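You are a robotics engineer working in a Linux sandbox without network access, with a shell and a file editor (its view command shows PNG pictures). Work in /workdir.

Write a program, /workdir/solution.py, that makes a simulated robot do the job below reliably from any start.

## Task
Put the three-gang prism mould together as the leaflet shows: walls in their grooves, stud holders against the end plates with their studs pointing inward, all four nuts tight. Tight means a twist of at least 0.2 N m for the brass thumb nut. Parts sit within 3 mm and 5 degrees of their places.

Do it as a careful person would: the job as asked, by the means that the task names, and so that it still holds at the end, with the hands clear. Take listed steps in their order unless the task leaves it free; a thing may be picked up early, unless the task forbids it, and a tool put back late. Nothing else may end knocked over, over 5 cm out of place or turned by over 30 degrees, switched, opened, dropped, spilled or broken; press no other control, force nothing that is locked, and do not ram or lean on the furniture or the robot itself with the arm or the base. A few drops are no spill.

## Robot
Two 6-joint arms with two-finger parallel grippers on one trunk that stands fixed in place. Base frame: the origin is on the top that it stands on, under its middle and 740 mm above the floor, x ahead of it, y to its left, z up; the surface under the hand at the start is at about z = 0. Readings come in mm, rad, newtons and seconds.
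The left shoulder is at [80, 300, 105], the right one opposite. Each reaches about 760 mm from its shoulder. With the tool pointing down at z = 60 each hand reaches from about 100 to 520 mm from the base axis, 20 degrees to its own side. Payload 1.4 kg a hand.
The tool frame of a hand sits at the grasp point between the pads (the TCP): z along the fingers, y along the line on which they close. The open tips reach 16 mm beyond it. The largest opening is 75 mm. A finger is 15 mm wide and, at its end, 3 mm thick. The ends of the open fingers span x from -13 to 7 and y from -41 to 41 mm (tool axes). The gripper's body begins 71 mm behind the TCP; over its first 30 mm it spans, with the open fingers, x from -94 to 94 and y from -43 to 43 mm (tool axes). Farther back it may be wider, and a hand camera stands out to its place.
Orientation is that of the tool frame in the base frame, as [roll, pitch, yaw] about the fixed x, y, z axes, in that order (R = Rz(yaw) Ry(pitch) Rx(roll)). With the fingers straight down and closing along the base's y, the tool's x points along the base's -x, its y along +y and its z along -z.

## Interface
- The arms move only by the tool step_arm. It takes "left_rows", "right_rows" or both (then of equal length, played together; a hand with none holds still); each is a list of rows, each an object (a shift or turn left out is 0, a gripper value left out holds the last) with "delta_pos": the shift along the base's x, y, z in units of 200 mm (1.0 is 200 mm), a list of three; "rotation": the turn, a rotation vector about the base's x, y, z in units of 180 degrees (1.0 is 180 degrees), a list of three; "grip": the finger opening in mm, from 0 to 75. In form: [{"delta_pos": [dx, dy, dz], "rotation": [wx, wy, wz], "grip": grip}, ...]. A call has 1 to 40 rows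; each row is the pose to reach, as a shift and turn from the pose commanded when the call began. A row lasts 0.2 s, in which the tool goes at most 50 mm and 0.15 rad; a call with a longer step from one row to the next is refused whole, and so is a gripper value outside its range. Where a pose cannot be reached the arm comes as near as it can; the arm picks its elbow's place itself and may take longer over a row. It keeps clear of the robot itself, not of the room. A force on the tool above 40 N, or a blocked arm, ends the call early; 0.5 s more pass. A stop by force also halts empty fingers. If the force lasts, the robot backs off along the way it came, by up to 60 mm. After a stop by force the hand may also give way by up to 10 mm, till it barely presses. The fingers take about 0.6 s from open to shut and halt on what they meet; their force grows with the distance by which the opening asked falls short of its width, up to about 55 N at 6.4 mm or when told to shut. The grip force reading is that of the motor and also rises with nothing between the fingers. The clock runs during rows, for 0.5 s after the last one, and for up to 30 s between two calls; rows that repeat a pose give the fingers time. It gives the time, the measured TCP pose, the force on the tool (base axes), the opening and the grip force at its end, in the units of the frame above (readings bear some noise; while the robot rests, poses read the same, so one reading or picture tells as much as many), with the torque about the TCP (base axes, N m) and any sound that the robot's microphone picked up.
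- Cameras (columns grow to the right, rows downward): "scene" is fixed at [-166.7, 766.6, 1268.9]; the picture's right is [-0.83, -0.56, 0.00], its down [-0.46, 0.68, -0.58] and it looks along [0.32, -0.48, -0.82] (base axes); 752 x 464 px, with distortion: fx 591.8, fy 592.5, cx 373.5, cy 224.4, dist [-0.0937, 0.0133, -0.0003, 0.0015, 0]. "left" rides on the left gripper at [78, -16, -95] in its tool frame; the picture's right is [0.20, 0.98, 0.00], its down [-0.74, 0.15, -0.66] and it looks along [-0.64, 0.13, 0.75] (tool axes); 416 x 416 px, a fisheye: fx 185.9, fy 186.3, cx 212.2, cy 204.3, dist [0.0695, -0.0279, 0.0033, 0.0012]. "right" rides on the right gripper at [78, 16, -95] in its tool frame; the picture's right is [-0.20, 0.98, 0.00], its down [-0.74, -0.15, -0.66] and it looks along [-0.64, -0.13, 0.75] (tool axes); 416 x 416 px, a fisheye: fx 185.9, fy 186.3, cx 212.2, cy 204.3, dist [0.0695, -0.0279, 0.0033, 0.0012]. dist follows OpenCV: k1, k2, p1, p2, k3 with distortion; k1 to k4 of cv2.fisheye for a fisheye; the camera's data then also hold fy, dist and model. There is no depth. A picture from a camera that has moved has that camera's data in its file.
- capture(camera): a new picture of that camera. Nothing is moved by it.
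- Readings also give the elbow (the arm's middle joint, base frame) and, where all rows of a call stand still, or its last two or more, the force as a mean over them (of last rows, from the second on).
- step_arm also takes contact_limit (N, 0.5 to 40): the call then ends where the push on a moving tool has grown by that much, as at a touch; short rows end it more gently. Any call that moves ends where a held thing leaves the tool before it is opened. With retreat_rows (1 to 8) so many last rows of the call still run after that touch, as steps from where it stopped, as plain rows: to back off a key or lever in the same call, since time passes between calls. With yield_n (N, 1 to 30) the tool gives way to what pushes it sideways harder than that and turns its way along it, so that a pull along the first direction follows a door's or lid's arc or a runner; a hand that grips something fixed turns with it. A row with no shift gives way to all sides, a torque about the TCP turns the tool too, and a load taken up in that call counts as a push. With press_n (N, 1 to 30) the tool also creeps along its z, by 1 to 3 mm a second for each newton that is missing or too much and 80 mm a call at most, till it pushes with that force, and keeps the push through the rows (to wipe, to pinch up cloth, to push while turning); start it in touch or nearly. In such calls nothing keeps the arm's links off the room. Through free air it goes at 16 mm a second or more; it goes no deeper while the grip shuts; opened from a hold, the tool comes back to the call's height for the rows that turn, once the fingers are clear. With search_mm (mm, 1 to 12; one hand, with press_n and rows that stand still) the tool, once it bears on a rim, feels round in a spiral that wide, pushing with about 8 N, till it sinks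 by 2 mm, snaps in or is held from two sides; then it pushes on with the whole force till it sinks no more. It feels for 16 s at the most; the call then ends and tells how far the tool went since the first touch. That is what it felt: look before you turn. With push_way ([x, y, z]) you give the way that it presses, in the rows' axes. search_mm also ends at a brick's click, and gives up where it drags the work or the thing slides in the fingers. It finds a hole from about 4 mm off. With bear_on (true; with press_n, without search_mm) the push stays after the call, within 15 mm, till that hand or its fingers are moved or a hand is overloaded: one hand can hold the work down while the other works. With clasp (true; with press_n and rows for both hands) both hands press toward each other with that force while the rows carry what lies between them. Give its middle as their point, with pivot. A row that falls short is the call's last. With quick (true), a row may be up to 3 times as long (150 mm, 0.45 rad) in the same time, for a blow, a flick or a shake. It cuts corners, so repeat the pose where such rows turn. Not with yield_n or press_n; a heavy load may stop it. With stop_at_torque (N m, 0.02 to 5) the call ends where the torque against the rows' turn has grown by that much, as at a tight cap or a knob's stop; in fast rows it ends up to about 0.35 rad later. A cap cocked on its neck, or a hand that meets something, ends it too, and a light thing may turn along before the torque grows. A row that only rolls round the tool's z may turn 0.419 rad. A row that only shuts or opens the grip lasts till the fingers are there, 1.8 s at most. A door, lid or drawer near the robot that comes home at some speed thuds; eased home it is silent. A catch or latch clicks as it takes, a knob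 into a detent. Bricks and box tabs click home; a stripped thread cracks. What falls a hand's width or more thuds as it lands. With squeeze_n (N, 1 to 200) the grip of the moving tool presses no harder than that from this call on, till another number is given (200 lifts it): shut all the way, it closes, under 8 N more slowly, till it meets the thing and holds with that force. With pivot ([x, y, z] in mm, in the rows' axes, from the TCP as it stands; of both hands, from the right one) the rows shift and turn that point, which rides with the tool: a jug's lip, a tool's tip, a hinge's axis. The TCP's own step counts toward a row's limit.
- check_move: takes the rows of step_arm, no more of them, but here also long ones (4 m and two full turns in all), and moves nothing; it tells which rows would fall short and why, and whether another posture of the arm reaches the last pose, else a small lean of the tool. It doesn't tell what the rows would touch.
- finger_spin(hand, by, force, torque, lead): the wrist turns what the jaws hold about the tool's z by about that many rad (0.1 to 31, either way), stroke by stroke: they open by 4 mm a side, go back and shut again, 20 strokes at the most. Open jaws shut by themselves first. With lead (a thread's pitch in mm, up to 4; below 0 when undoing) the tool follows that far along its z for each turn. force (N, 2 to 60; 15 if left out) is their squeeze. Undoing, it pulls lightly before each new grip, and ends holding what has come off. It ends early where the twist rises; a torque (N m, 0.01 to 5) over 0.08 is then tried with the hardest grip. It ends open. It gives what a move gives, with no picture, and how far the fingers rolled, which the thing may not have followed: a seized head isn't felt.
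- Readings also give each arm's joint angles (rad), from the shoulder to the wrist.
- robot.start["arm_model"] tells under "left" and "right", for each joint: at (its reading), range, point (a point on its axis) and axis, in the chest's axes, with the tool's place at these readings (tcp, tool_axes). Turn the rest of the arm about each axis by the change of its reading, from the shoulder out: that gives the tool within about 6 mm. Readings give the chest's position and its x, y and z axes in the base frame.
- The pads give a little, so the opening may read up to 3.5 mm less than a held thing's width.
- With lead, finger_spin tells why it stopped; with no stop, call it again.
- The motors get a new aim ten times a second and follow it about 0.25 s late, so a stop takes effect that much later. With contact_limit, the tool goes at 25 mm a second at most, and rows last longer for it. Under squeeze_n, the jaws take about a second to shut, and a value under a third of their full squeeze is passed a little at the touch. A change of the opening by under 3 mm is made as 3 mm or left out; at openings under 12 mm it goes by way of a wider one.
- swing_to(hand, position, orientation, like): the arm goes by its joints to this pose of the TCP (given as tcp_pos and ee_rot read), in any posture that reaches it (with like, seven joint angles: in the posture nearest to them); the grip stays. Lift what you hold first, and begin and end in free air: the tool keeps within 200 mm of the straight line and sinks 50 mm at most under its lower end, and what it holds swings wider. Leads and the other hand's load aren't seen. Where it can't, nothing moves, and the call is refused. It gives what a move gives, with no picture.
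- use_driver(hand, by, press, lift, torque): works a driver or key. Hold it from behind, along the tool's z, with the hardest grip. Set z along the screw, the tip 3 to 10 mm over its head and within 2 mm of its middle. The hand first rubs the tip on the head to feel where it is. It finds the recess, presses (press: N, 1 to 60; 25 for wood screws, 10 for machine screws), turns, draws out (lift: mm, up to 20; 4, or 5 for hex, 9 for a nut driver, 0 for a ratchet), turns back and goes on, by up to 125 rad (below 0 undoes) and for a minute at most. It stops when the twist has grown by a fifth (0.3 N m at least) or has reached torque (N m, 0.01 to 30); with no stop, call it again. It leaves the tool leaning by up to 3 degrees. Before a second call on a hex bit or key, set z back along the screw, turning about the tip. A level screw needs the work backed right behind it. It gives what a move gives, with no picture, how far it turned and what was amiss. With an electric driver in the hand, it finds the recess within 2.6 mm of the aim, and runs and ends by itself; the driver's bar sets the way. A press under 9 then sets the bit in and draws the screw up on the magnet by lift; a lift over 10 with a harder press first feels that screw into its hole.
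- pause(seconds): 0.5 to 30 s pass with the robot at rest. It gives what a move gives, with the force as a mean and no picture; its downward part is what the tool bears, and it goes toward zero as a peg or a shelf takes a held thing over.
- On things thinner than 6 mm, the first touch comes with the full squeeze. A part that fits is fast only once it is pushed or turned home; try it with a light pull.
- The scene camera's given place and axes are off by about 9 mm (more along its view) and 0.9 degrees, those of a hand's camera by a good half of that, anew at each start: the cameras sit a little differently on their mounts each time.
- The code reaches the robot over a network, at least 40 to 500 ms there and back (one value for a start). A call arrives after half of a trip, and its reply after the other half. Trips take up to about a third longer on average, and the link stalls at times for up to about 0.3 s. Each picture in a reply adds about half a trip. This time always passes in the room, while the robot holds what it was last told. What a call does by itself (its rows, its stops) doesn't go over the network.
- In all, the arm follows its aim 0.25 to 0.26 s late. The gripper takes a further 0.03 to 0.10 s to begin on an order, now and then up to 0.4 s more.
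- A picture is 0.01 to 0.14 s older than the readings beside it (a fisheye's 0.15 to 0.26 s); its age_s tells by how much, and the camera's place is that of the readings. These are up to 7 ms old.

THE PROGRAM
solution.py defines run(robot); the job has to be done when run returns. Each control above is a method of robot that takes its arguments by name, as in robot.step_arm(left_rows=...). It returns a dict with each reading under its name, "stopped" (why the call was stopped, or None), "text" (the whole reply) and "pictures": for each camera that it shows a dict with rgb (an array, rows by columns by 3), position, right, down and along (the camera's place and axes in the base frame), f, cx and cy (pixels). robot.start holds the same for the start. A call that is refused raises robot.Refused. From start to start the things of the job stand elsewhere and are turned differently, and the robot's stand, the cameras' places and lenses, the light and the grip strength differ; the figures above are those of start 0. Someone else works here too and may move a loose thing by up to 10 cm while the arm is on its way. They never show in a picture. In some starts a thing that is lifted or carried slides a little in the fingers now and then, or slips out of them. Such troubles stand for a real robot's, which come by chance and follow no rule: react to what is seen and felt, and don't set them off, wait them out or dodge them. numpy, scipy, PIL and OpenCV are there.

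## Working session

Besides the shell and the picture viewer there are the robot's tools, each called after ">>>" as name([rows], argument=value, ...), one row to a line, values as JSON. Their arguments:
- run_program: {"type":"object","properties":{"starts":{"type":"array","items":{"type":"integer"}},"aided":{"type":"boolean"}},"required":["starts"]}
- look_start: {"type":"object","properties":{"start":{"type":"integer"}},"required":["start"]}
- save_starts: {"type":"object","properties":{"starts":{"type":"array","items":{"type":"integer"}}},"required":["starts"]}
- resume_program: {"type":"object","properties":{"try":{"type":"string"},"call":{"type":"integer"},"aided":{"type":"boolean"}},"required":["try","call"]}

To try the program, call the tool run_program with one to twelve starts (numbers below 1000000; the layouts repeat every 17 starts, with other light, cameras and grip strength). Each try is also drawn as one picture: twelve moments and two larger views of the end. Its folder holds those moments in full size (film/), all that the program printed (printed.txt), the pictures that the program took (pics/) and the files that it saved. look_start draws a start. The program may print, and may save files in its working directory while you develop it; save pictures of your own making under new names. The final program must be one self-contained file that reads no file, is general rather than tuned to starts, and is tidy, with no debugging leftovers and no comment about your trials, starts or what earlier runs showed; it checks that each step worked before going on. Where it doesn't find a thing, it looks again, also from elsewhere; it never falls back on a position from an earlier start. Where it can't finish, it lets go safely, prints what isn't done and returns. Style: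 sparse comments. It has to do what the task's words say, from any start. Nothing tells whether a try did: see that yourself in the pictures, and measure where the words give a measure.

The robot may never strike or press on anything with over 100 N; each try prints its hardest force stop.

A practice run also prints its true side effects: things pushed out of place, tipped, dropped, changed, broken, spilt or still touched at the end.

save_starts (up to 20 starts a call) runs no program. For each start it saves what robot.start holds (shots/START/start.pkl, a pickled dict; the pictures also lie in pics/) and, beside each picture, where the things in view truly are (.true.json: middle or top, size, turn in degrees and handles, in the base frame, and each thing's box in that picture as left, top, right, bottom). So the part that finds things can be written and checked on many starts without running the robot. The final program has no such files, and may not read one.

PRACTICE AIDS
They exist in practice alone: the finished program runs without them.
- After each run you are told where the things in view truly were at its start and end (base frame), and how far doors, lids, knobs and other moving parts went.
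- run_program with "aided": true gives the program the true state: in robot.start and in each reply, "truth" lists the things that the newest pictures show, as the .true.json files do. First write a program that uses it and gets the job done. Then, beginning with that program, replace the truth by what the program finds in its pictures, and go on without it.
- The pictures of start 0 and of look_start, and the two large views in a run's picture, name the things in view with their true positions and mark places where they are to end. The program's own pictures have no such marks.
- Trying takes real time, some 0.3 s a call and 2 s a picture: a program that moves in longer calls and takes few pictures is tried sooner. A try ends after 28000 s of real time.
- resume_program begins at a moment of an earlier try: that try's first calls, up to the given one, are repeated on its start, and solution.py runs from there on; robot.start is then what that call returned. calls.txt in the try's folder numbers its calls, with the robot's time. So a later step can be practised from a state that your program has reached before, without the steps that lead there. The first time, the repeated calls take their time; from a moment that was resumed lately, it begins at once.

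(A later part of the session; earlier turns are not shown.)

```bash
cd /workdir; cat src/a_geometry.py src/b_shapes.py
```

```text
from functools import cached_property, lru_cache
from itertools import islice, product

import cv2
import numpy as np
from scipy.spatial import ConvexHull, cKDTree
from scipy.spatial.transform import Rotation

X, Y, Z = np.eye(3)
DEG = np.pi / 180


# ---------------------------------------------------------------- geometry

def unit(v):
    return v / (np.linalg.norm(v, axis=-1, keepdims=True) + 1e-12)


def ramp(value, low, high):
    return np.clip((value - low) / (high - low), 0, 1)


def rot(vec):
    return Rotation.from_rotvec(vec).as_matrix()


def rotvec(R):
    return Rotation.from_matrix(R).as_rotvec()


def frame(pos=(0, 0, 0), turn=(0, 0, 0)):
    """A 4x4 pose from a position and a rotation vector or matrix."""
    T = np.eye(4)
    T[:3, :3] = turn if np.ndim(turn) == 2 else rot(np.array(turn, float))
    T[:3, 3] = pos
    return T


def flat_pose(x, y, z, yaw):
    return frame((x, y, z), Z * yaw)


def inv(T):
    return frame(-T[:3, :3].T @ T[:3, 3], T[:3, :3].T)


def apply(T, points):
    """Points moved by a pose, or by each pose of a batch."""
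    points = np.asarray(points, float)
    origin = T[..., :3, 3] if points.ndim == 1 or T.ndim == 2 else T[..., None, :3, 3]
    return points @ np.swapaxes(T[..., :3, :3], -1, -2) + origin


def shifted(T, d):
    T = np.array(T)
    T[..., :3, 3] += d
    return T


def turned(T, point, vec):
    """T turned about a point."""
    return frame(point, vec) @ frame(-np.asarray(point, float)) @ T


def nudged(T, d):
    """T shifted by d[:3] and turned about its own origin by d[3:], in the outer axes."""
    return frame(T[:3, 3] + d[:3], rot(d[3:]) @ T[:3, :3])


def gap(A, B):
    """The nudge that takes A to B."""
    return np.r_[B[:3, 3] - A[:3, 3], rotvec(B[:3, :3] @ A[:3, :3].T)]


def blend(A, B, t):
    return nudged(A, gap(A, B) * t)


def yaw_of(T):
    return np.arctan2(T[1, 0], T[0, 0])


def wrap(a, period=2 * np.pi):
    return (a + period / 2) % period - period / 2


def turn_angle(a, b, axis):
    """The angle about the axis that takes a towards b."""
    a = a - (a @ axis)[..., None] * axis
    b = b - (b @ axis)[..., None] * axis
    return np.arctan2(np.cross(a, b) @ axis, np.sum(a * b, -1))


def axis_turns(axis, angles):
    K = np.cross(np.eye(3), axis)
    a = np.asarray(angles)[..., None, None]
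    return np.eye(3) + np.sin(a) * K + (1 - np.cos(a)) * (K @ K)


class Chain:
    """Kinematics of one arm: a turntable, three parallel pitch joints, a yaw and a roll joint."""

    def __init__(self, model, chest):
        self.used = [i for i, a in enumerate(model["axis"]) if np.any(a)]
        pick = lambda key: np.array(model[key], float)[self.used]
        self.at, self.range = pick("at"), pick("range")
        self.axis = unit(pick("axis")) @ chest[:3, :3].T
        self.point = apply(chest, pick("point"))
        u, _, vt = np.linalg.svd(np.array(model["tool_axes"]).T)
        self.tool = chest @ frame(model["tcp"], u @ vt)
        a, p = self.axis, self.point
        self.wrist = p[5] + a[5] * ((p[4] - p[5]) @ a[5])
        self.straight = self.at[2] - turn_angle(p[2] - p[1], p[3] - p[2], a[1])

    def links(self, q):
        """The motion of each link from the model's posture; q may be a batch."""
        q = np.asarray(q, float)
        T = np.broadcast_to(np.eye(4), q.shape[:-1] + (4, 4))
        out = []
        for j in range(6):
            S = np.zeros_like(T)
            S[..., :3, :3] = axis_turns(self.axis[j], q[..., j] - self.at[j])
            S[..., :3, 3] = self.point[j] - S[..., :3, :3] @ self.point[j]
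            S[..., 3, 3] = 1
            T = T @ S
            out.append(T)
        return out

    def forward(self, q):
        return self.links(q)[-1] @ self.tool

    def joints(self, q):
        """Points on the joints' axes, and the axes."""
        links = self.links(q)
        points = [L[..., :3, :3] @ p + L[..., :3, 3] for L, p in zip(links, self.point)]
        axes = [L[..., :3, :3] @ a for L, a in zip(links, self.axis)]
        return np.stack(points, -2), np.stack(axes, -2)

    def jacobian(self, q):
        points, axes = self.joints(q)
        return np.vstack([np.cross(axes, self.forward(q)[:3, 3] - points).T, axes.T])

    def inverse(self, T):
        """Joint angles for a batch of poses, and the room left to full stretch (mm) and to the stops (rad)."""
        a, p = self.axis, self.point
        M = T @ inv(self.tool)
        R = M[..., :3, :3]
        wrist = R @ self.wrist + M[..., :3, 3]
        d1 = turn_angle(self.wrist - p[0], wrist - p[0], a[0])
        back = axis_turns(a[0], -d1)
        R = back @ R
        wrist = (back @ (wrist - p[0])[..., None])[..., 0] + p[0]
        roll = R @ a[5]
        side = np.sign(np.cross(a[4], a[5]) @ a[1])
        d5 = side * (np.arcsin(np.clip(roll @ a[1], -1, 1)) - np.arcsin(a[5] @ a[1]))
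        R5 = axis_turns(a[4], d5)
        pitch = turn_angle(R5 @ a[5], roll, a[1])
        Rp = axis_turns(a[1], pitch)
        d6 = turn_angle(a[4], np.swapaxes(Rp @ R5, -1, -2) @ R @ a[4], a[5])
        reach = wrist - Rp @ (self.wrist - p[3]) - p[1]
        upper, fore = p[2] - p[1], p[3] - p[2]
        l1, l2, r = np.linalg.norm(upper), np.linalg.norm(fore), np.linalg.norm(reach, axis=-1)
        bend0 = turn_angle(upper, fore, a[1])
        d3 = np.sign(bend0) * np.arccos(np.clip((r * r - l1 * l1 - l2 * l2) / (2 * l1 * l2), -1, 1)) - bend0
        d2 = turn_angle(upper + axis_turns(a[1], d3) @ fore, reach, a[1])
        q = self.at + np.stack([d1, d2, d3, pitch - d2 - d3, d5, d6], -1)
        middle = self.range.mean(1)
        q = middle + wrap(q - middle)
        return q, l1 + l2 - r, np.minimum(q - self.range[:, 0], self.range[:, 1] - q).min(-1)


# ---------------------------------------------------------------- shapes of the parts (mm)

PLATE, HEIGHT, BAR = 10.0, 40.0, 10.0
STUD_X, STUD_Y, STUD_TOP = 95.0, 50.0, 68.0
GROOVES = (-75.0, -25.0, 25.0, 75.0)
BAYS = (-50.0, 0.0, 50.0)


class Shape:
    """Edge samples for fitting to pictures, and boxes that stand for the solid."""

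    def __init__(self, spacing=3.0):
        self.spacing = spacing
        self.samples = np.zeros((0, 4, 3))
        self.tags = np.zeros(0, "U8")
        self.weights = np.zeros(0)
        self.rods = []
        self.boxes = np.zeros((0, 2, 3))

    def add(self, tag, weight, *columns):
        rows = np.stack(np.broadcast_arrays(*columns), 1).astype(float)
        self.weights = np.r_[self.weights, [weight] * len(rows)]
        self.samples = np.concatenate([self.samples, rows])
        self.tags = np.concatenate([self.tags, [tag] * len(rows)])

    def edge(self, a, b, face, other, tag):
        a, b = np.array(a, float), np.array(b, float)
        length = np.linalg.norm(b - a)
        n = max(1, int(round((length - 2) / self.spacing)))
        t = 0.5 + (np.arange(n) - (n - 1) / 2) * max(length - 2, 0) / n / length
        bevel = 0.15 * (face + other) * (tag != "finger")
        self.add(tag, np.clip(np.sqrt(20 / n), 0.5, 2), a + t[:, None] * (b - a) - bevel, unit(b - a), face, other)

    def ring(self, centre, radius, face, tag, outward=True):
        n = max(10, int(2 * np.pi * radius / self.spacing))
        u = unit(np.cross(face, (0.3, 0.5, 0.7)))
        radial = axis_turns(face, np.arange(n) * 2 * np.pi / n) @ u
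        self.add(tag, 1 if outward else 2, centre + radius * radial, np.cross(face, radial), face, radial if outward else face)

    def prism(self, outline, low, high):
        """An upright prism over a counter-clockwise outline."""
        corners = np.c_[np.array(outline, float), np.zeros(len(outline))]
        along = unit(np.roll(corners, -1, 0) - corners)
        sides = np.cross(along, Z)
        for i, a in enumerate(corners):
            b = corners[(i + 1) % len(corners)]
            self.edge(a + high * Z, b + high * Z, Z, sides[i], "top")
            self.edge(a + low * Z, b + low * Z, -Z, sides[i], "foot")
            if np.cross(along[i - 1], along[i])[2] > 0.9:
                self.edge(a + low * Z, a + high * Z, sides[i - 1], sides[i], "upright")

    def box(self, low, high):
        self.boxes = np.concatenate([self.boxes, [[low, high]]])

    def block(self, x, y, low, high):
        self.prism([(-x, -y), (x, -y), (x, y), (-x, y)], low, high)
        self.box((-x, -y, low), (x, y, high))

    def rod(self, a, b, radius, tag="rod"):
        self.rods.append((np.array(a, float), np.array(b, float), radius, tag))

    def edges_from(self, eye):
        """Points, tangents, tags and weights of the edges that face an eye given in the shape's frame."""
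        P, tangent, face, other = np.moveaxis(self.samples, 1, 0)
        sight = unit(eye - P)
        facing = np.maximum(np.sum(face * sight, 1), np.sum(other * sight, 1))
        weights = self.weights * np.clip(facing / 0.3, 0, 1) * np.where(self.tags == "foot", 0.6, 1)
        parts = [[column[facing > 0.05] for column in (P, tangent, self.tags, weights)]]
        for a, b, radius, tag in self.rods:
            axis = unit(b - a)
            out = (eye - a) - axis * ((eye - a) @ axis)
            c = radius / max(np.linalg.norm(out), radius * 1.001)
            n = max(2, int(np.linalg.norm(b - a) / self.spacing))
            line = a + ((np.arange(n) + 0.5) / n)[:, None] * (b - a)
            for s in (-1, 1):
                rim = radius * (c * unit(out) + s * np.sqrt(1 - c * c) * np.cross(axis, unit(out)))
                parts.append((line + rim, np.tile(axis, (n, 1)), np.array([tag] * n), np.full(n, min(1, 1.5 * np.sqrt(1 - c * c)))))
        return [np.concatenate(column) for column in zip(*parts)]


def rounded(x, y, radius):
    return [((x - radius) * sx + radius * np.cos(a), (y - radius) * sy + radius * np.sin(a))
            for k, (sx, sy) in enumerate([(1, 1), (-1, 1), (-1, -1), (1, -1)])
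            for a in (k + np.linspace(0, 1, 4)) * np.pi / 2]


def make_shapes():
    """Every long part lies along its x; a part's origin is the middle of its foot."""
    base = Shape(4.0)
    base.prism(rounded(125, 100, 8), 0, PLATE)
    base.box((-123, -98, 0), (123, 98, PLATE))
    for x in (-STUD_X, STUD_X):
        for y in (-STUD_Y, STUD_Y):
            base.rod((x, y, PLATE + 1), (x, y, STUD_TOP - 2), 3.0)
            base.box((x - 2, y - 2, PLATE), (x + 2, y + 2, STUD_TOP))

    end = Shape()
    notches = [c for g in GROOVES[::-1] for c in ((g + 5.5, 7), (g + 5.5, 3), (g - 5.5, 3), (g - 5.5, 7))]
    end.prism([(-88, -7), (88, -7), (88, 7)] + notches + [(-88, 7)], 0, HEIGHT)
    end.box((-88, -7, 0), (88, 3, HEIGHT))
    limits = [-88] + [g + s for g in GROOVES for s in (-5.5, 5.5)] + [88]
    for a, b in zip(limits[::2], limits[1::2]):
        end.box((a, 2, 0), (b, 7, HEIGHT))

    bar = Shape()
    bar.block(88, 15, 0, BAR)
    for x in (-STUD_Y, STUD_Y):
        end.ring(np.array((x, 0, HEIGHT)), 3.3, Z, "hole", outward=False)
        bar.ring(np.array((x, 0, BAR)), 3.3, Z, "hole", outward=False)

    wall = Shape()
    wall.block(91.5, 5, 0, HEIGHT)

    holder = Shape(2.0)
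    holder.block(19.5, 4, 0, 39)
    holder.rod((0, 5, 19.5), (0, 18, 19.5), 3.0)
    holder.box((-2, 4, 17.5), (2, 19, 21.5))

    nut = Shape(2.0)
    nut.ring(16 * Z, 13, Z, "top")
    nut.ring(5.3 * Z, 13, -Z, "foot")
    nut.ring(16 * Z, 2.9, Z, "hole", outward=False)
    nut.rod(6 * Z, 15 * Z, 13, "upright")
    nut.box((-11.5, -5.5, 0), (11.5, 5.5, 16))
    nut.box((-5.5, -11.5, 0), (5.5, 11.5, 16))
    nut.box((-9, -9, 0), (9, 9, 16))

    rack = Shape(4.0)
    rack.block(64, 90, 0, 8)
    for slot in (-60, 0, 60):
        for y in (slot - 7.5, slot + 7.5):
            rack.prism([(-60, y - 3), (60, y - 3), (60, y + 3), (-60, y + 3)], 8, 16)
            rack.box((-60, y - 3, 8), (60, y + 3, 16))

    leaflet = Shape(10.0)
    leaflet.block(210, 150, -3, 0)
    leaflet.box((-210, -150, -90), (210, 150, 0))
    leaflet.box((-210, -90, -175), (210, 30, 0))
    return dict(base=base, end=end, wall=wall, holder=holder, bar=bar, nut=nut, rack=rack, leaflet=leaflet)


SHAPES = make_shapes()
BARE_HOLDER = Shape()
BARE_HOLDER.box(*SHAPES["holder"].boxes[0])


def blocked(points, eye, boxes):
    """Which points the boxes hide from the eye."""
    d = (eye - points)[:, None]
    d = np.where(np.abs(d) < 1e-9, 1e-9, d)
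    a = (boxes[:, 0] + 0.25 - points[:, None]) / d
    b = (boxes[:, 1] - 0.25 - points[:, None]) / d
    enter, leave = np.minimum(a, b).max(-1), np.maximum(a, b).min(-1)
    return ((enter < leave) & (leave > 0) & (enter < 1)).any(1)


# The hand, in the tool's frame. A finger's points are (x, thickness from its pad, z).
FINGER_OUTLINE = [(-46.6, 1.7, -30.6), (-16.8, 0, 4), (-5.1, 0, 16.4), (4.8, 0, 16.4),
                  (6.2, 2.1, 16.4), (6.2, 7.1, -11.3), (6.6, 23.1, -50.8)]
FINGER_HULLS = [[(x, t, z) for x, z, thick in levels for t in (0, thick)] for levels in (
    [(6.5, 16.5, 2.3), (-5.2, 16.5, 2.3), (-17, 4, 4), (6.5, -11.3, 7.3), (-30, -11.3, 6)],
    [(6.5, -11.3, 7.3), (-30, -11.3, 6), (7, -51, 25), (7, -72, 25), (-68, -58, 20), (-68, -72, 20)])]
RAIL = [(x, y, z) for x in (-94, 4) for y in (-45, 45) for z in (-58, -95)]


def finger_points(points, side, opening):
    points = np.array(points, float)
    return np.c_[points[:, 0], side * (points[:, 1] + opening / 2), points[:, 2]]


def finger_shape(opening):
    shape = Shape(2.0)
    for side in (-1, 1):
        corners = finger_points(FINGER_OUTLINE, side, opening)
        for a, b in zip(corners, corners[1:]):
            shape.edge(a, b, X, X, "finger")
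    return shape
```

```bash
cd /workdir; cat src/c_view.py src/cc_hunt.py
```

```text
# ---------------------------------------------------------------- pictures and edge fitting

def sample(image, uv):
    flat = uv.reshape(-1, 2).astype(np.float32)
    pad = -len(flat) % 512
    grid = np.concatenate([flat, np.zeros((pad, 2), np.float32)]).reshape(-1, 512, 2)
    values = cv2.remap(image, grid, None, cv2.INTER_LINEAR, borderMode=cv2.BORDER_REPLICATE)
    return values.reshape((-1,) + image.shape[2:])[:len(flat)].reshape(uv.shape[:-1] + image.shape[2:])


class View:
    """A picture with its lens, its pose and a mask of the pixels that show the room."""

    def __init__(self, picture):
        self.rgb = np.asarray(picture["rgb"])
        self.fisheye = picture.get("model") == "fisheye"
        self.focal = np.array([picture["f"], picture.get("fy", picture["f"])])
        self.centre = np.array([picture["cx"], picture["cy"]])
        self.dist = np.array(picture.get("dist", np.zeros(5)), float)
        u, _, vt = np.linalg.svd(np.stack([picture["right"], picture["down"], picture["along"]], 1))
        self.pose = frame(picture["position"], u @ vt)
        h, w = self.rgb.shape[:2]
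        self.mask = np.zeros((h, w), np.uint8)
        self.mask[3:-3, 3:-3] = 1
        if self.fisheye:
            v, u = np.mgrid[:h, :w]
            self.mask &= np.hypot(u - self.centre[0], v - self.centre[1]) < 1.13 * self.focal[0]
        self.clear, self.open, self.hand = self.mask, self.mask, []

    def project(self, P):
        """Pixels of points given in the camera's frame."""
        x, y, z, k = P[..., 0], P[..., 1], P[..., 2], self.dist
        if self.fisheye:
            r = np.hypot(x, y) + 1e-9
            angle = np.minimum(np.arctan2(r, z), 1.6)
            t = angle * angle
            scale = angle * (1 + t * (k[0] + t * (k[1] + t * (k[2] + t * k[3])))) / r
            return np.stack([x * scale, y * scale], -1) * self.focal + self.centre
        a, b = np.clip(x / np.maximum(z, 1), -1.2, 1.2), np.clip(y / np.maximum(z, 1), -1.2, 1.2)
        t = a * a + b * b
        scale = 1 + t * (k[0] + t * (k[1] + t * k[4]))
        return np.stack([a * scale + 2 * k[2] * a * b + k[3] * (t + 2 * a * a),
                         b * scale + 2 * k[3] * a * b + k[2] * (t + 2 * b * b)], -1) * self.focal + self.centre

    def pixels(self, points):
        return self.project(apply(inv(self.pose), points))

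    def rays(self, uv):
        """Unit directions, in the camera's frame, of pixels."""
        uv = np.asarray(uv, float)
        guess = (uv - self.centre) / self.focal
        for _ in range(8):
            r = np.linalg.norm(guess, axis=-1, keepdims=True) + 1e-9
            ray = np.concatenate([guess * np.sin(r) / r, np.cos(r)] if self.fisheye else [guess, np.ones_like(r)], -1)
            guess = guess + (uv - self.project(100 * ray)) / self.focal
        return unit(ray)

    def shows(self, uv, mask):
        h, w = mask.shape
        u, v = np.rint(uv[..., 0]).astype(int), np.rint(uv[..., 1]).astype(int)
        return mask[np.clip(v, 0, h - 1), np.clip(u, 0, w - 1)] > 0

    def sees(self, points):
        """Which points lie in the picture and not behind the hand."""
        P = apply(inv(self.pose), points)
        uv = self.project(P)
        seen = self.shows(uv, self.mask) & (P[:, 2] > 0)
        for planes in self.hand:
            doubt = np.flatnonzero(seen & ~self.shows(uv, self.clear))
            rate = P[doubt] @ planes[:, :3].T
            t = (1.2 - planes[:, 3]) / np.where(np.abs(rate) < 1e-9, 1e-9, rate)
            enter, leave = np.where(rate < 0, t, 0).max(1), np.where(rate < 0, 1, t).min(1)
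            seen[doubt] = enter > np.minimum(leave, 1)
        return seen

    @lru_cache(4)
    def image(self):
        return self.rgb.astype(np.float32)

    @cached_property
    def ridges(self):
        """Thinned edges as vectors at twice their angle."""
        image = cv2.GaussianBlur(self.image(), (0, 0), 0.8)
        gx, gy = [steps(cv2.Sobel(image, -1, dx, 1 - dx, scale=1 / 8), image) for dx in (1, 0)]
        xx, xy, yy = np.sum(gx * gx, -1), np.sum(gx * gy, -1), np.sum(gy * gy, -1)
        level = cv2.blur(image.mean(-1), (9, 9)) / 100 + 0.2
        strength, angle = np.sqrt(np.hypot(xx - yy, 2 * xy) / level), np.arctan2(2 * xy, xx - yy)
        grid = np.stack(np.meshgrid(*[np.arange(n, dtype=np.float32) for n in strength.shape[::-1]]), -1)
        across = np.stack([np.cos(angle / 2), np.sin(angle / 2)], -1)
        ridge = np.maximum(*[cv2.remap(strength, grid + s * across, None, cv2.INTER_LINEAR) for s in (-1, 1)]) <= strength
        return ((clearness(strength) * ridge * self.mask)[..., None] * np.stack([np.cos(angle), np.sin(angle)], -1)).astype(np.float16)

    @lru_cache(16)
    def field(self, blur):
        return cv2.GaussianBlur(self.ridges.astype(np.float32), (0, 0), blur) * (2.5 * blur)

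    @cached_property
    def tints(self):
        r, g, b = np.moveaxis(np.log(cv2.GaussianBlur(self.image(), (0, 0), 0.8) + 6), -1, 0)
        lit = self.mask > 0
        warm, yellow = r - b, g - 0.46 * r - 0.54 * b
        warm, yellow = warm - np.percentile(warm[lit], 15), yellow - np.median(yellow[lit])
        grey, top = ramp(warm, 0.48, 0.22) * ramp(warm, -0.4, -0.2), np.median(np.r_[warm[lit & (warm > 0.3)], 0.6])
        tints = dict(steel=grey, blue=ramp(warm, -0.2, -0.45), brass=ramp(yellow, 0.09, 0.2) * ramp(warm, 0.3, 0.5),
                     wood=ramp(warm - top, 0.03, 0.2), white=grey * ramp(g - np.median(g[lit]), 0.15, 0.45))
        return {material: np.rint(255 * tint).astype(np.uint8) for material, tint in tints.items()}

    @lru_cache(8)
    def colour(self, material):
        """From 0 to 1, how well each pixel shows this material."""
        return self.tints[material] / np.float32(255)

    def match(self, blur, uv, normal):
        """How well the picture shows edges with these normals at these pixels: about 1 on a clear edge."""
        found = sample(self.field(blur), uv)
        return np.minimum(found[..., 0] * (normal[..., 0] ** 2 - normal[..., 1] ** 2) + found[..., 1] * 2 * normal[..., 0] * normal[..., 1], 1)


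def steps(change, colour):
    """A change of colour, weighted so that a change of tint counts more than one of light."""
    light = change.mean(-1, keepdims=True)
    return np.concatenate([light, 1.15 * (change - light * colour / (colour.mean(-1, keepdims=True) + 5))], -1)


def clearness(strength):
    return strength ** 2 / (strength ** 2 + 4.0 ** 2)


class Edges:
    """The edges of some parts as a view should show them, and the steps in colour found across them."""
    STEP = 0.5

    def __init__(self, view, parts, others, pivot):
        eye = view.pose[:3, 3]
        columns = []
        for shape, T in parts:
            P, tangent, tags, weight = shape.edges_from(apply(inv(T), eye))
            columns.append((apply(T, P), tangent @ T[:3, :3].T, tags, weight))
        P, tangent, tags, weight = [np.concatenate(c) for c in zip(*columns)]
        keep = view.sees(P)
        for shape, T in list(parts) + list(others):
            if len(shape.boxes):
                keep[keep] = ~blocked(apply(inv(T), P[keep]), apply(inv(T), eye), shape.boxes)
        P, tangent, tags = P[keep], tangent[keep], tags[keep]
        uv = view.pixels(P)
        slope = np.stack([view.pixels(P + 0.01 * e) - uv for e in (X, Y, Z)], -1) / 0.01
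        along = np.einsum("nij,nj->ni", slope, tangent)
        stretch = np.linalg.norm(along, axis=1)
        along = unit(along)
        normal = along[:, ::-1] * (1, -1)
        self.view, self.points, self.tags, self.uv, self.normal, self.stretch = view, P, tags, uv, normal, stretch
        self.motion = np.concatenate([slope, np.cross((P - pivot)[:, None], slope)], -1)
        self.jacobian = np.einsum("ni,nij->nj", normal, self.motion)
        self.offsets = np.arange(-5, 5.01, self.STEP)
        if not len(P):
            self.strength = np.zeros((0, len(self.offsets)))
            self.weight = np.zeros(0)
            return
        line = uv[:, None] + self.offsets[:, None] * normal[:, None]
        spread = np.clip(stretch, 0.7, 1.5)[:, None, None] * along[:, None]
        spread[tags == "hole"] *= 0.5
        profile = sum(sample(view.image(), line + s * spread) for s in (-1, 0, 1)) / 3
        profile = cv2.GaussianBlur(profile, (7, 1), 1.0)
        change = steps(np.gradient(profile, self.STEP, axis=1), profile)
        level = np.sqrt(profile.mean(-1).mean(-1, keepdims=True) / 100 + 0.2)
        self.strength = np.linalg.norm(change, axis=-1) / level * view.shows(line, view.mask)
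        self.weight = weight[keep] * np.clip(stretch * 1.2, 0.05, 1) * self.apart()

    def apart(self):
        """Low for samples that run too close beside another edge to be told from it."""
        _, near = cKDTree(self.uv).query(self.uv, [k + 1 for k in range(min(14, len(self.uv)))])
        d = self.uv[near] - self.uv[:, None]
        across = np.abs(np.sum(d * self.normal[:, None], -1))
        beside = np.sum(d * d, -1) - across ** 2 < (2.2 * np.maximum(self.stretch, 0.5)[:, None]) ** 2
        beside &= (np.abs(np.sum(self.normal[near] * self.normal[:, None], -1)) > 0.8) & (across > 0.45)
        nearest = np.where(beside, across, 9).min(1)
        return np.clip((nearest - 1.5) / 2.5, 0.1, 1)

    def peaks(self, count=4):
        """Offsets and strengths of the strongest steps across each sample."""
        s = self.strength
        mid, left, right = s[:, 1:-1], s[:, :-2], s[:, 2:]
        height = np.where((mid >= left) & (mid > right) & (left > 0) & (right > 0), mid, 0)
        place = self.offsets[1:-1] + self.STEP * 0.5 * (left - right) / np.minimum(left - 2 * mid + right, -1e-6)
        best = np.argsort(-height, 1)[:, :count]
        return np.take_along_axis(place, best, 1), np.take_along_axis(height, best, 1)


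def search(edges, spread, rng):
    """Distinct nudges from a normal prior, best first, that lay the edges on those of their pictures."""
    n = spread.shape[1]
    total = sum(e.weight.sum() for e in edges)
    picks = [(e, rng.choice(len(e.uv), 1 + int(160 * e.weight.sum() / total), p=e.weight / e.weight.sum())) for e in edges if len(e.uv)]
    J = np.concatenate([e.jacobian[i] for e, i in picks]) @ spread
    metric = J.T @ J / len(J)

    def score(tries, blur):
        found = [e.view.match(blur, e.uv[i] + (tries @ (e.motion[i] @ spread).reshape(-1, n).T).reshape(len(tries), -1, 2), e.normal[i])
                 for e, i in picks]
        return np.concatenate(found, 1).mean(1) - 0.005 * np.sum(tries * tries, 1)

    size = np.sqrt(np.trace(metric))
    blurs = [b for b in (6.0, 3.5, 2.0) if b < size / 2.2] + [1.2, 1.2, 1.2]
    kept = rng.normal(size=(int(np.clip(150 * size, 400, 2500)), n)) * 1.2
    kept = kept[np.argsort(-score(kept, blurs[0]))[:40]]
    for blur, count in zip(blurs, np.geomspace(36, 12, len(blurs)).astype(int)):
        stride = np.linalg.cholesky(np.linalg.inv(metric * n / (1.3 * blur) ** 2 + 3 * np.eye(n)))
        tries = kept[:, None] + (rng.normal(size=(len(kept), 24, n)) * np.linspace(0, 1.5, 24)[:, None]) @ stride.T
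        scores = score(tries.reshape(-1, n), blur).reshape(len(kept), -1)
        kept = tries[np.arange(len(kept)), scores.argmax(1)][np.argsort(-scores.max(1))[:count]]
    distinct = []
    for u in kept:
        if all((u - v) @ metric @ (u - v) > 1.0 for v in distinct):
            distinct.append(u)
    return [spread @ u for u in distinct]


class Fit:
    """Moves parts as one body, within a prior given as a 6 x n square root of a covariance, onto a picture's edges."""

    def __init__(self, views, parts, spread, pivot, others=(), seek=3):
        self.pivot, self.spread = np.array(pivot, float), spread
        self.look = lambda: [Edges(v, [(s, self.moved(T)) for s, T in parts], others, self.pivot + self.nudge[:3]) for v in views]
        self.nudge = np.zeros(6)
        self.support = self.seen = 0.0
        self.merit = -1.0
        self.info = np.zeros((6, 6))
        self.edges = self.look()
        if sum(len(e.uv) for e in self.edges) < 8:
            return
        best = dict(vars(self))
        for self.nudge in search(self.edges, spread, np.random.default_rng(0))[:seek] if seek else [self.nudge]:
            if self.settle() and self.merit > best["merit"]:
                best = dict(vars(self))
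            if best["support"] > 0.9:
                break
        vars(self).update(best)

    def settle(self):
        for widths in ((1.6, 1.3, 1.1), (1.0, 0.8, 0.7)):
            self.edges = self.look()
            if sum(len(e.uv) for e in self.edges) < 8:
                return False
            self.refine(widths)
        return True

    def moved(self, T):
        centre = frame(self.pivot)
        return nudged(centre, self.nudge) @ inv(centre) @ T

    def refine(self, widths):
        edges = [e for e in self.edges if len(e.uv)]
        J = np.concatenate([e.jacobian for e in edges])
        weight = np.concatenate([e.weight for e in edges])
        place, height = [np.concatenate(c) for c in zip(*[e.peaks() for e in edges])]
        rows, step = np.arange(len(J)), np.zeros(6)
        A = J @ self.spread
        now = np.linalg.lstsq(self.spread, self.nudge, rcond=None)[0]
        for width in np.repeat(widths, 2):
            miss = place - (J @ step)[:, None]
            trust = clearness(height) / (1 + (miss / width) ** 2) ** 2
            best = np.argmax(trust * (0.5 + height / (height.max(1, keepdims=True) + 1e-6)), 1)
            w = weight * trust[rows, best] / 0.8 ** 2
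            u = np.linalg.solve(A.T @ (w[:, None] * A) + np.eye(len(now)), A.T @ (w * place[rows, best]) - now)
            step = self.spread @ u
        self.nudge = np.r_[self.nudge[:3] + step[:3], rotvec(rot(step[3:]) @ rot(self.nudge[3:]))]
        self.info = J.T @ (w[:, None] * J)
        self.miss = miss[rows, best]
        self.hit = (np.abs(self.miss) < 1.0) * np.clip(height[rows, best] / 2.0 - 0.5, 0, 1)
        self.tags = np.concatenate([e.tags for e in edges])
        self.points = np.concatenate([e.points for e in edges])
        self.weight = weight
        self.seen = weight.sum()
        self.support = weight @ self.hit / self.seen
        self.merit = weight @ (self.hit * clearness(height[rows, best]) * (1 - self.miss ** 2 / 2)) / self.seen - 0.005 * np.sum((now + u) ** 2)


def prior(shift, turn):
    """Independent standard deviations in mm and degrees, each one number or three."""
    sigma = np.r_[np.ones(3) * shift, np.ones(3) * turn * DEG]
    return np.diag(sigma)[:, sigma > 0]


def about(spread, pivot, other):
    """A prior about one pivot as one about another."""
    return np.vstack([spread[:3] + np.cross(spread[3:].T, np.subtract(other, pivot)).T, spread[3:]])


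def joined(*spreads):
    """The prior of the sum of independent nudges."""
    values, vectors = np.linalg.eigh(sum(s @ s.T for s in spreads))
    return (vectors * np.sqrt(np.maximum(values, 0)))[:, values > 1e-10]


def mask_hand(view, mount, opening):
    """Takes the hand's own fingers and body out of the view's mask, and notes how far off they are."""
    hulls = [finger_points(h, side, opening) for h in FINGER_HULLS for side in (-1, 1)] + [np.array(RAIL, float)]
    hulls.append(np.array([(x, y, z) for x in (-75, -12) for y in (-30, 30) for z in (-90, -200)], float))
    hidden = np.zeros_like(view.mask)
    for corners in hulls:
        corners = apply(inv(mount), corners)
        t = np.linspace(0, 1, 4)[:, None, None, None]
        uv = view.project((corners[:, None] * t + corners * (1 - t)).reshape(-1, 3))
        cv2.fillConvexPoly(hidden, cv2.convexHull(np.rint(uv).astype(np.int32)), 1)
        view.hand.append(ConvexHull(corners).equations)
    view.clear = view.mask & (1 - cv2.dilate(hidden, cv2.getStructuringElement(cv2.MORPH_ELLIPSE, (7, 7))))


# ---------------------------------------------------------------- looking for parts all over a picture

COLOURS = dict(base="steel", end="steel", wall="steel", holder="brass", nut="brass", bar="blue", rack="wood", leaflet="white")
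COUNTS = dict(rack=1, end=2, wall=4, holder=6, bar=2, nut=4)
# Turns about its x (degrees) in which a part can lie on a flat top, the usual one first.
RESTS = dict(base=(0,), rack=(0,), leaflet=(60,), end=(0, 90, -90), wall=(0, 90), bar=(0, 90), holder=(0, 90, -48), nut=(0, 90))


def middle_of(kind):
    return np.array((0, 0, SHAPES[kind].boxes[0, 1, 2] / 2))


def corners_of(kind):
    return np.array([c for box in SHAPES[kind].boxes for c in product(*box.T)])


def tinted(kind, T):
    """For a batch of poses, points that show the part's own colour: steel mirrors the table on all but its upper face."""
    shape, middle = SHAPES[kind], middle_of(kind)
    points = 0.65 * (shape.samples[np.linspace(0, len(shape.samples) - 1, 24).astype(int), 0] - middle)
    if kind in ("end", "wall"):
        up = T[..., None, 2, :3]
        points = np.where(np.abs(up) == np.abs(up).max(-1, keepdims=True), np.sign(up) * (90, 5, HEIGHT / 2), points * (1.3, 0.5, 1))
    return apply(T, middle + points)


def rivals(kind, T):
    """The kinds and poses that look much like this one."""
    centre = frame(middle_of(kind))
    flips = [T, T @ centre @ frame(turn=Z * np.pi) @ inv(centre)]
    if kind in ("end", "wall"):
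        return [("wall", T)] + [("end", flip) for flip in flips]
    return [(kind, flip) for flip in flips[:2 if kind == "holder" and abs(T[2, 1]) < 0.4 else 1]]


def hidden(points, view, things):
    """Which points these things hide from the view."""
    return np.any([blocked(apply(inv(T), points), apply(inv(T), view.pose[:3, 3]), shape.boxes) for shape, T in things]
                  + [np.zeros(len(points), bool)], 0)


def share(view, material, points, covers, unseen=1.0):
    """How far those of the points that are in sight show this material."""
    points = points[view.sees(points) & ~hidden(points, view, covers)]
    return sample(view.colour(material), view.pixels(points)).mean() if len(points) > 1 else unseen


def blot(view, mask, centres, radii):
    """Clears from the mask what these balls cover."""
    P = apply(inv(view.pose), centres)
    distance = np.linalg.norm(P, axis=1)
    for uv, radius, far, ahead in zip(view.project(P), np.broadcast_to(radii, len(P)), distance, P[:, 2] > 0):
        if ahead and far > 1.3 * radius:
            cv2.circle(mask, tuple(int(c) for c in uv), int(1.05 * view.focal[0] * np.arcsin(radius / far) + 1), 0, -1)
    return mask


class Hunt:
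    """Searches one view for the poses of one kind of part. A state is x, y, lift, yaw, pitch and roll of the part's middle."""

    def __init__(self, view, kind, floor, rng):
        self.view, self.kind, self.floor, self.rng = view, kind, floor, rng
        shape, self.middle = SHAPES[kind], middle_of(kind)
        picks = np.searchsorted(np.cumsum(shape.weights), (np.arange(90) + 0.5) / 90 * shape.weights.sum())
        self.samples = shape.samples[picks].astype(np.float32)
        self.corners = shape.samples[:, 0][ConvexHull(shape.samples[:, 0]).vertices] - self.middle
        self.corners = np.vstack([self.corners] + [rod[1] - self.middle for rod in shape.rods])
        self.size = np.linalg.norm(self.corners, axis=1).max()
        self.colour = view.colour(COLOURS[kind])

    def poses(self, states):
        x, y, lift, yaw, pitch, roll = states.T
        T = np.tile(np.eye(4), (len(states), 1, 1))
        T[:, :3, :3] = axis_turns(Z, yaw) @ axis_turns(Y, pitch) @ axis_turns(X, roll)
        z = self.floor(states[:, :2]) + np.abs(lift) - (T[:, 2, :3] @ self.corners.T).min(1)
        T[:, :3, 3] = np.c_[x, y, z] - T[:, :3, :3] @ self.middle
        return T

    def score(self, states, blur):
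        view = self.view
        T = self.poses(states)
        M = (inv(view.pose) @ T).astype(np.float32)
        P = apply(M, self.samples[:, 0])
        tangent, face, other = [self.samples[:, i] @ np.swapaxes(M[:, :3, :3], 1, 2) for i in (1, 2, 3)]
        sight, uv = -unit(P), view.project(P)
        along = view.project(P + tangent) - uv
        weight = np.clip(np.maximum(np.sum(face * sight, -1), np.sum(other * sight, -1)) / 0.3, 0, 1)
        weight *= np.minimum(np.linalg.norm(along, axis=-1) * np.linalg.norm(P, axis=-1) / view.focal[0], 1) * np.where(face @ view.pose[2, :3] < -0.5, 0.4, 1)
        seen = view.shows(uv, view.open)
        edges = np.sum(weight * seen * view.match(blur, uv, unit(along)[..., ::-1] * (1, -1)), 1) / (np.sum(weight * (0.4 + 0.6 * seen), 1) + 1)
        uv = view.pixels(tinted(self.kind, T))
        seen = view.shows(uv, view.open)
        colour = np.sum(seen * sample(cv2.GaussianBlur(self.colour, (0, 0), blur / 2), uv), 1) / np.sum(0.4 + 0.6 * seen, 1)
        return (edges + 0.15) * (0.25 + colour)

    def seeds(self, count, fresh, rests, wobble):
        """Random states under pixels of the part's colour."""
        view, rng = self.view, self.rng
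        chance = self.colour * fresh
        chance = (chance / (cv2.blur(self.colour, (31, 31)) + 0.05) if self.size < 100 else chance).ravel().astype(float)
        if chance.sum() < 5:
            return np.zeros((0, 6))
        v, u = np.unravel_index(rng.choice(len(chance), count, p=chance / chance.sum()), fresh.shape)
        states = np.zeros((count, 6))
        states[:, 3] = rng.uniform(-np.pi, np.pi, count)
        states[:, [2, 4, 5]] = rng.normal(size=(count, 3)) * wobble
        states[:, 5] += rng.choice(RESTS[self.kind][:rests], count) * DEG
        rays, eye = view.rays(np.c_[u, v]) @ view.pose[:3, :3].T, view.pose[:3, 3]
        under = lambda z: (eye + rays * ((z - eye[2]) / np.minimum(rays[:, 2], -0.01))[:, None])[:, :2]
        states[:, :2] = under(20)
        height = tinted(self.kind, self.poses(states))[np.arange(count), rng.integers(0, 24, count), 2]
        states[:, :2] = under(height if self.size < 100 else apply(self.poses(states), self.middle)[:, 2])
        if self.kind == "leaflet":
            states[:, 3] = np.arctan2(states[:, 1], states[:, 0]) - np.pi / 2 + rng.normal(0, 0.3, count)
        ahead, aside = (220, 330) if self.kind == "base" else (420, 400) if self.kind == "leaflet" else (600, 800)
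        return states[(rays[:, 2] < -0.1) & (np.abs(states[:, 0] - 360) < ahead) & (np.abs(states[:, 1]) < aside)]

    def best(self, states, scores, count, apart):
        """The best states, no two of them alike."""
        order = np.argsort(-scores)[:12 * count]
        marks = apply(self.poses(states[order]), [self.middle, self.middle + self.size * X, self.middle + self.size * Z / 3])
        free, kept = np.ones(len(order), bool), []
        while free.any() and len(kept) < count:
            i = np.argmax(free)
            kept.append(order[i])
            free &= np.linalg.norm(marks - marks[i], axis=-1).max(1) > apart
        return states[kept], scores[kept]

    def run(self, fresh, rests=1, wobble=(0, 0, 0), count=2500):
        """Likely poses with their scores, in the first so many rests, give or take a wobble in lift, pitch and roll."""
        states = self.seeds(count, fresh, rests, wobble)
        if not len(states):
            return []
        pixel = np.median(np.linalg.norm(np.c_[states[:, :2], 0 * states[:, 0]] - self.view.pose[:3, 3], axis=1)) / self.view.focal[0]
        blurs = [b for b in (8.0, 4.0) if b * pixel < self.size / 6] + [2.5, 2.5, 1.5, 1.5, 1.2]
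        free = np.r_[1, 1, wobble[0] / 10, 1.5 / self.size, np.sign(wobble[1:]) / (self.size, np.ptp(self.corners[:, 1:], axis=0).max() / 2)]
        scores = self.score(states, blurs[0])
        for blur, keep in zip(blurs, np.geomspace(50, 14, len(blurs)).astype(int)):
            states, _ = self.best(states, scores, keep, 0.5 * self.size)
            steps = self.rng.normal(size=(len(states), 20, 6)) * free * blur * pixel * np.linspace(0, 1.3, 20)[:, None]
            slide = self.rng.normal(size=steps.shape[:2]) * np.linspace(0, 0.03 * blur * self.size, 20)
            steps[..., :2] += slide[..., None] * np.c_[np.cos(states[:, 3]), np.sin(states[:, 3])][:, None]
            tries = states[:, None] + steps
            scores = self.score(tries.reshape(-1, 6), blur).reshape(len(states), -1)
            states, scores = tries[np.arange(len(states)), scores.argmax(1)], scores.max(1)
        states, scores = self.best(states, scores, 12, 0.25 * self.size)
        return list(zip(scores, self.poses(states)))
```

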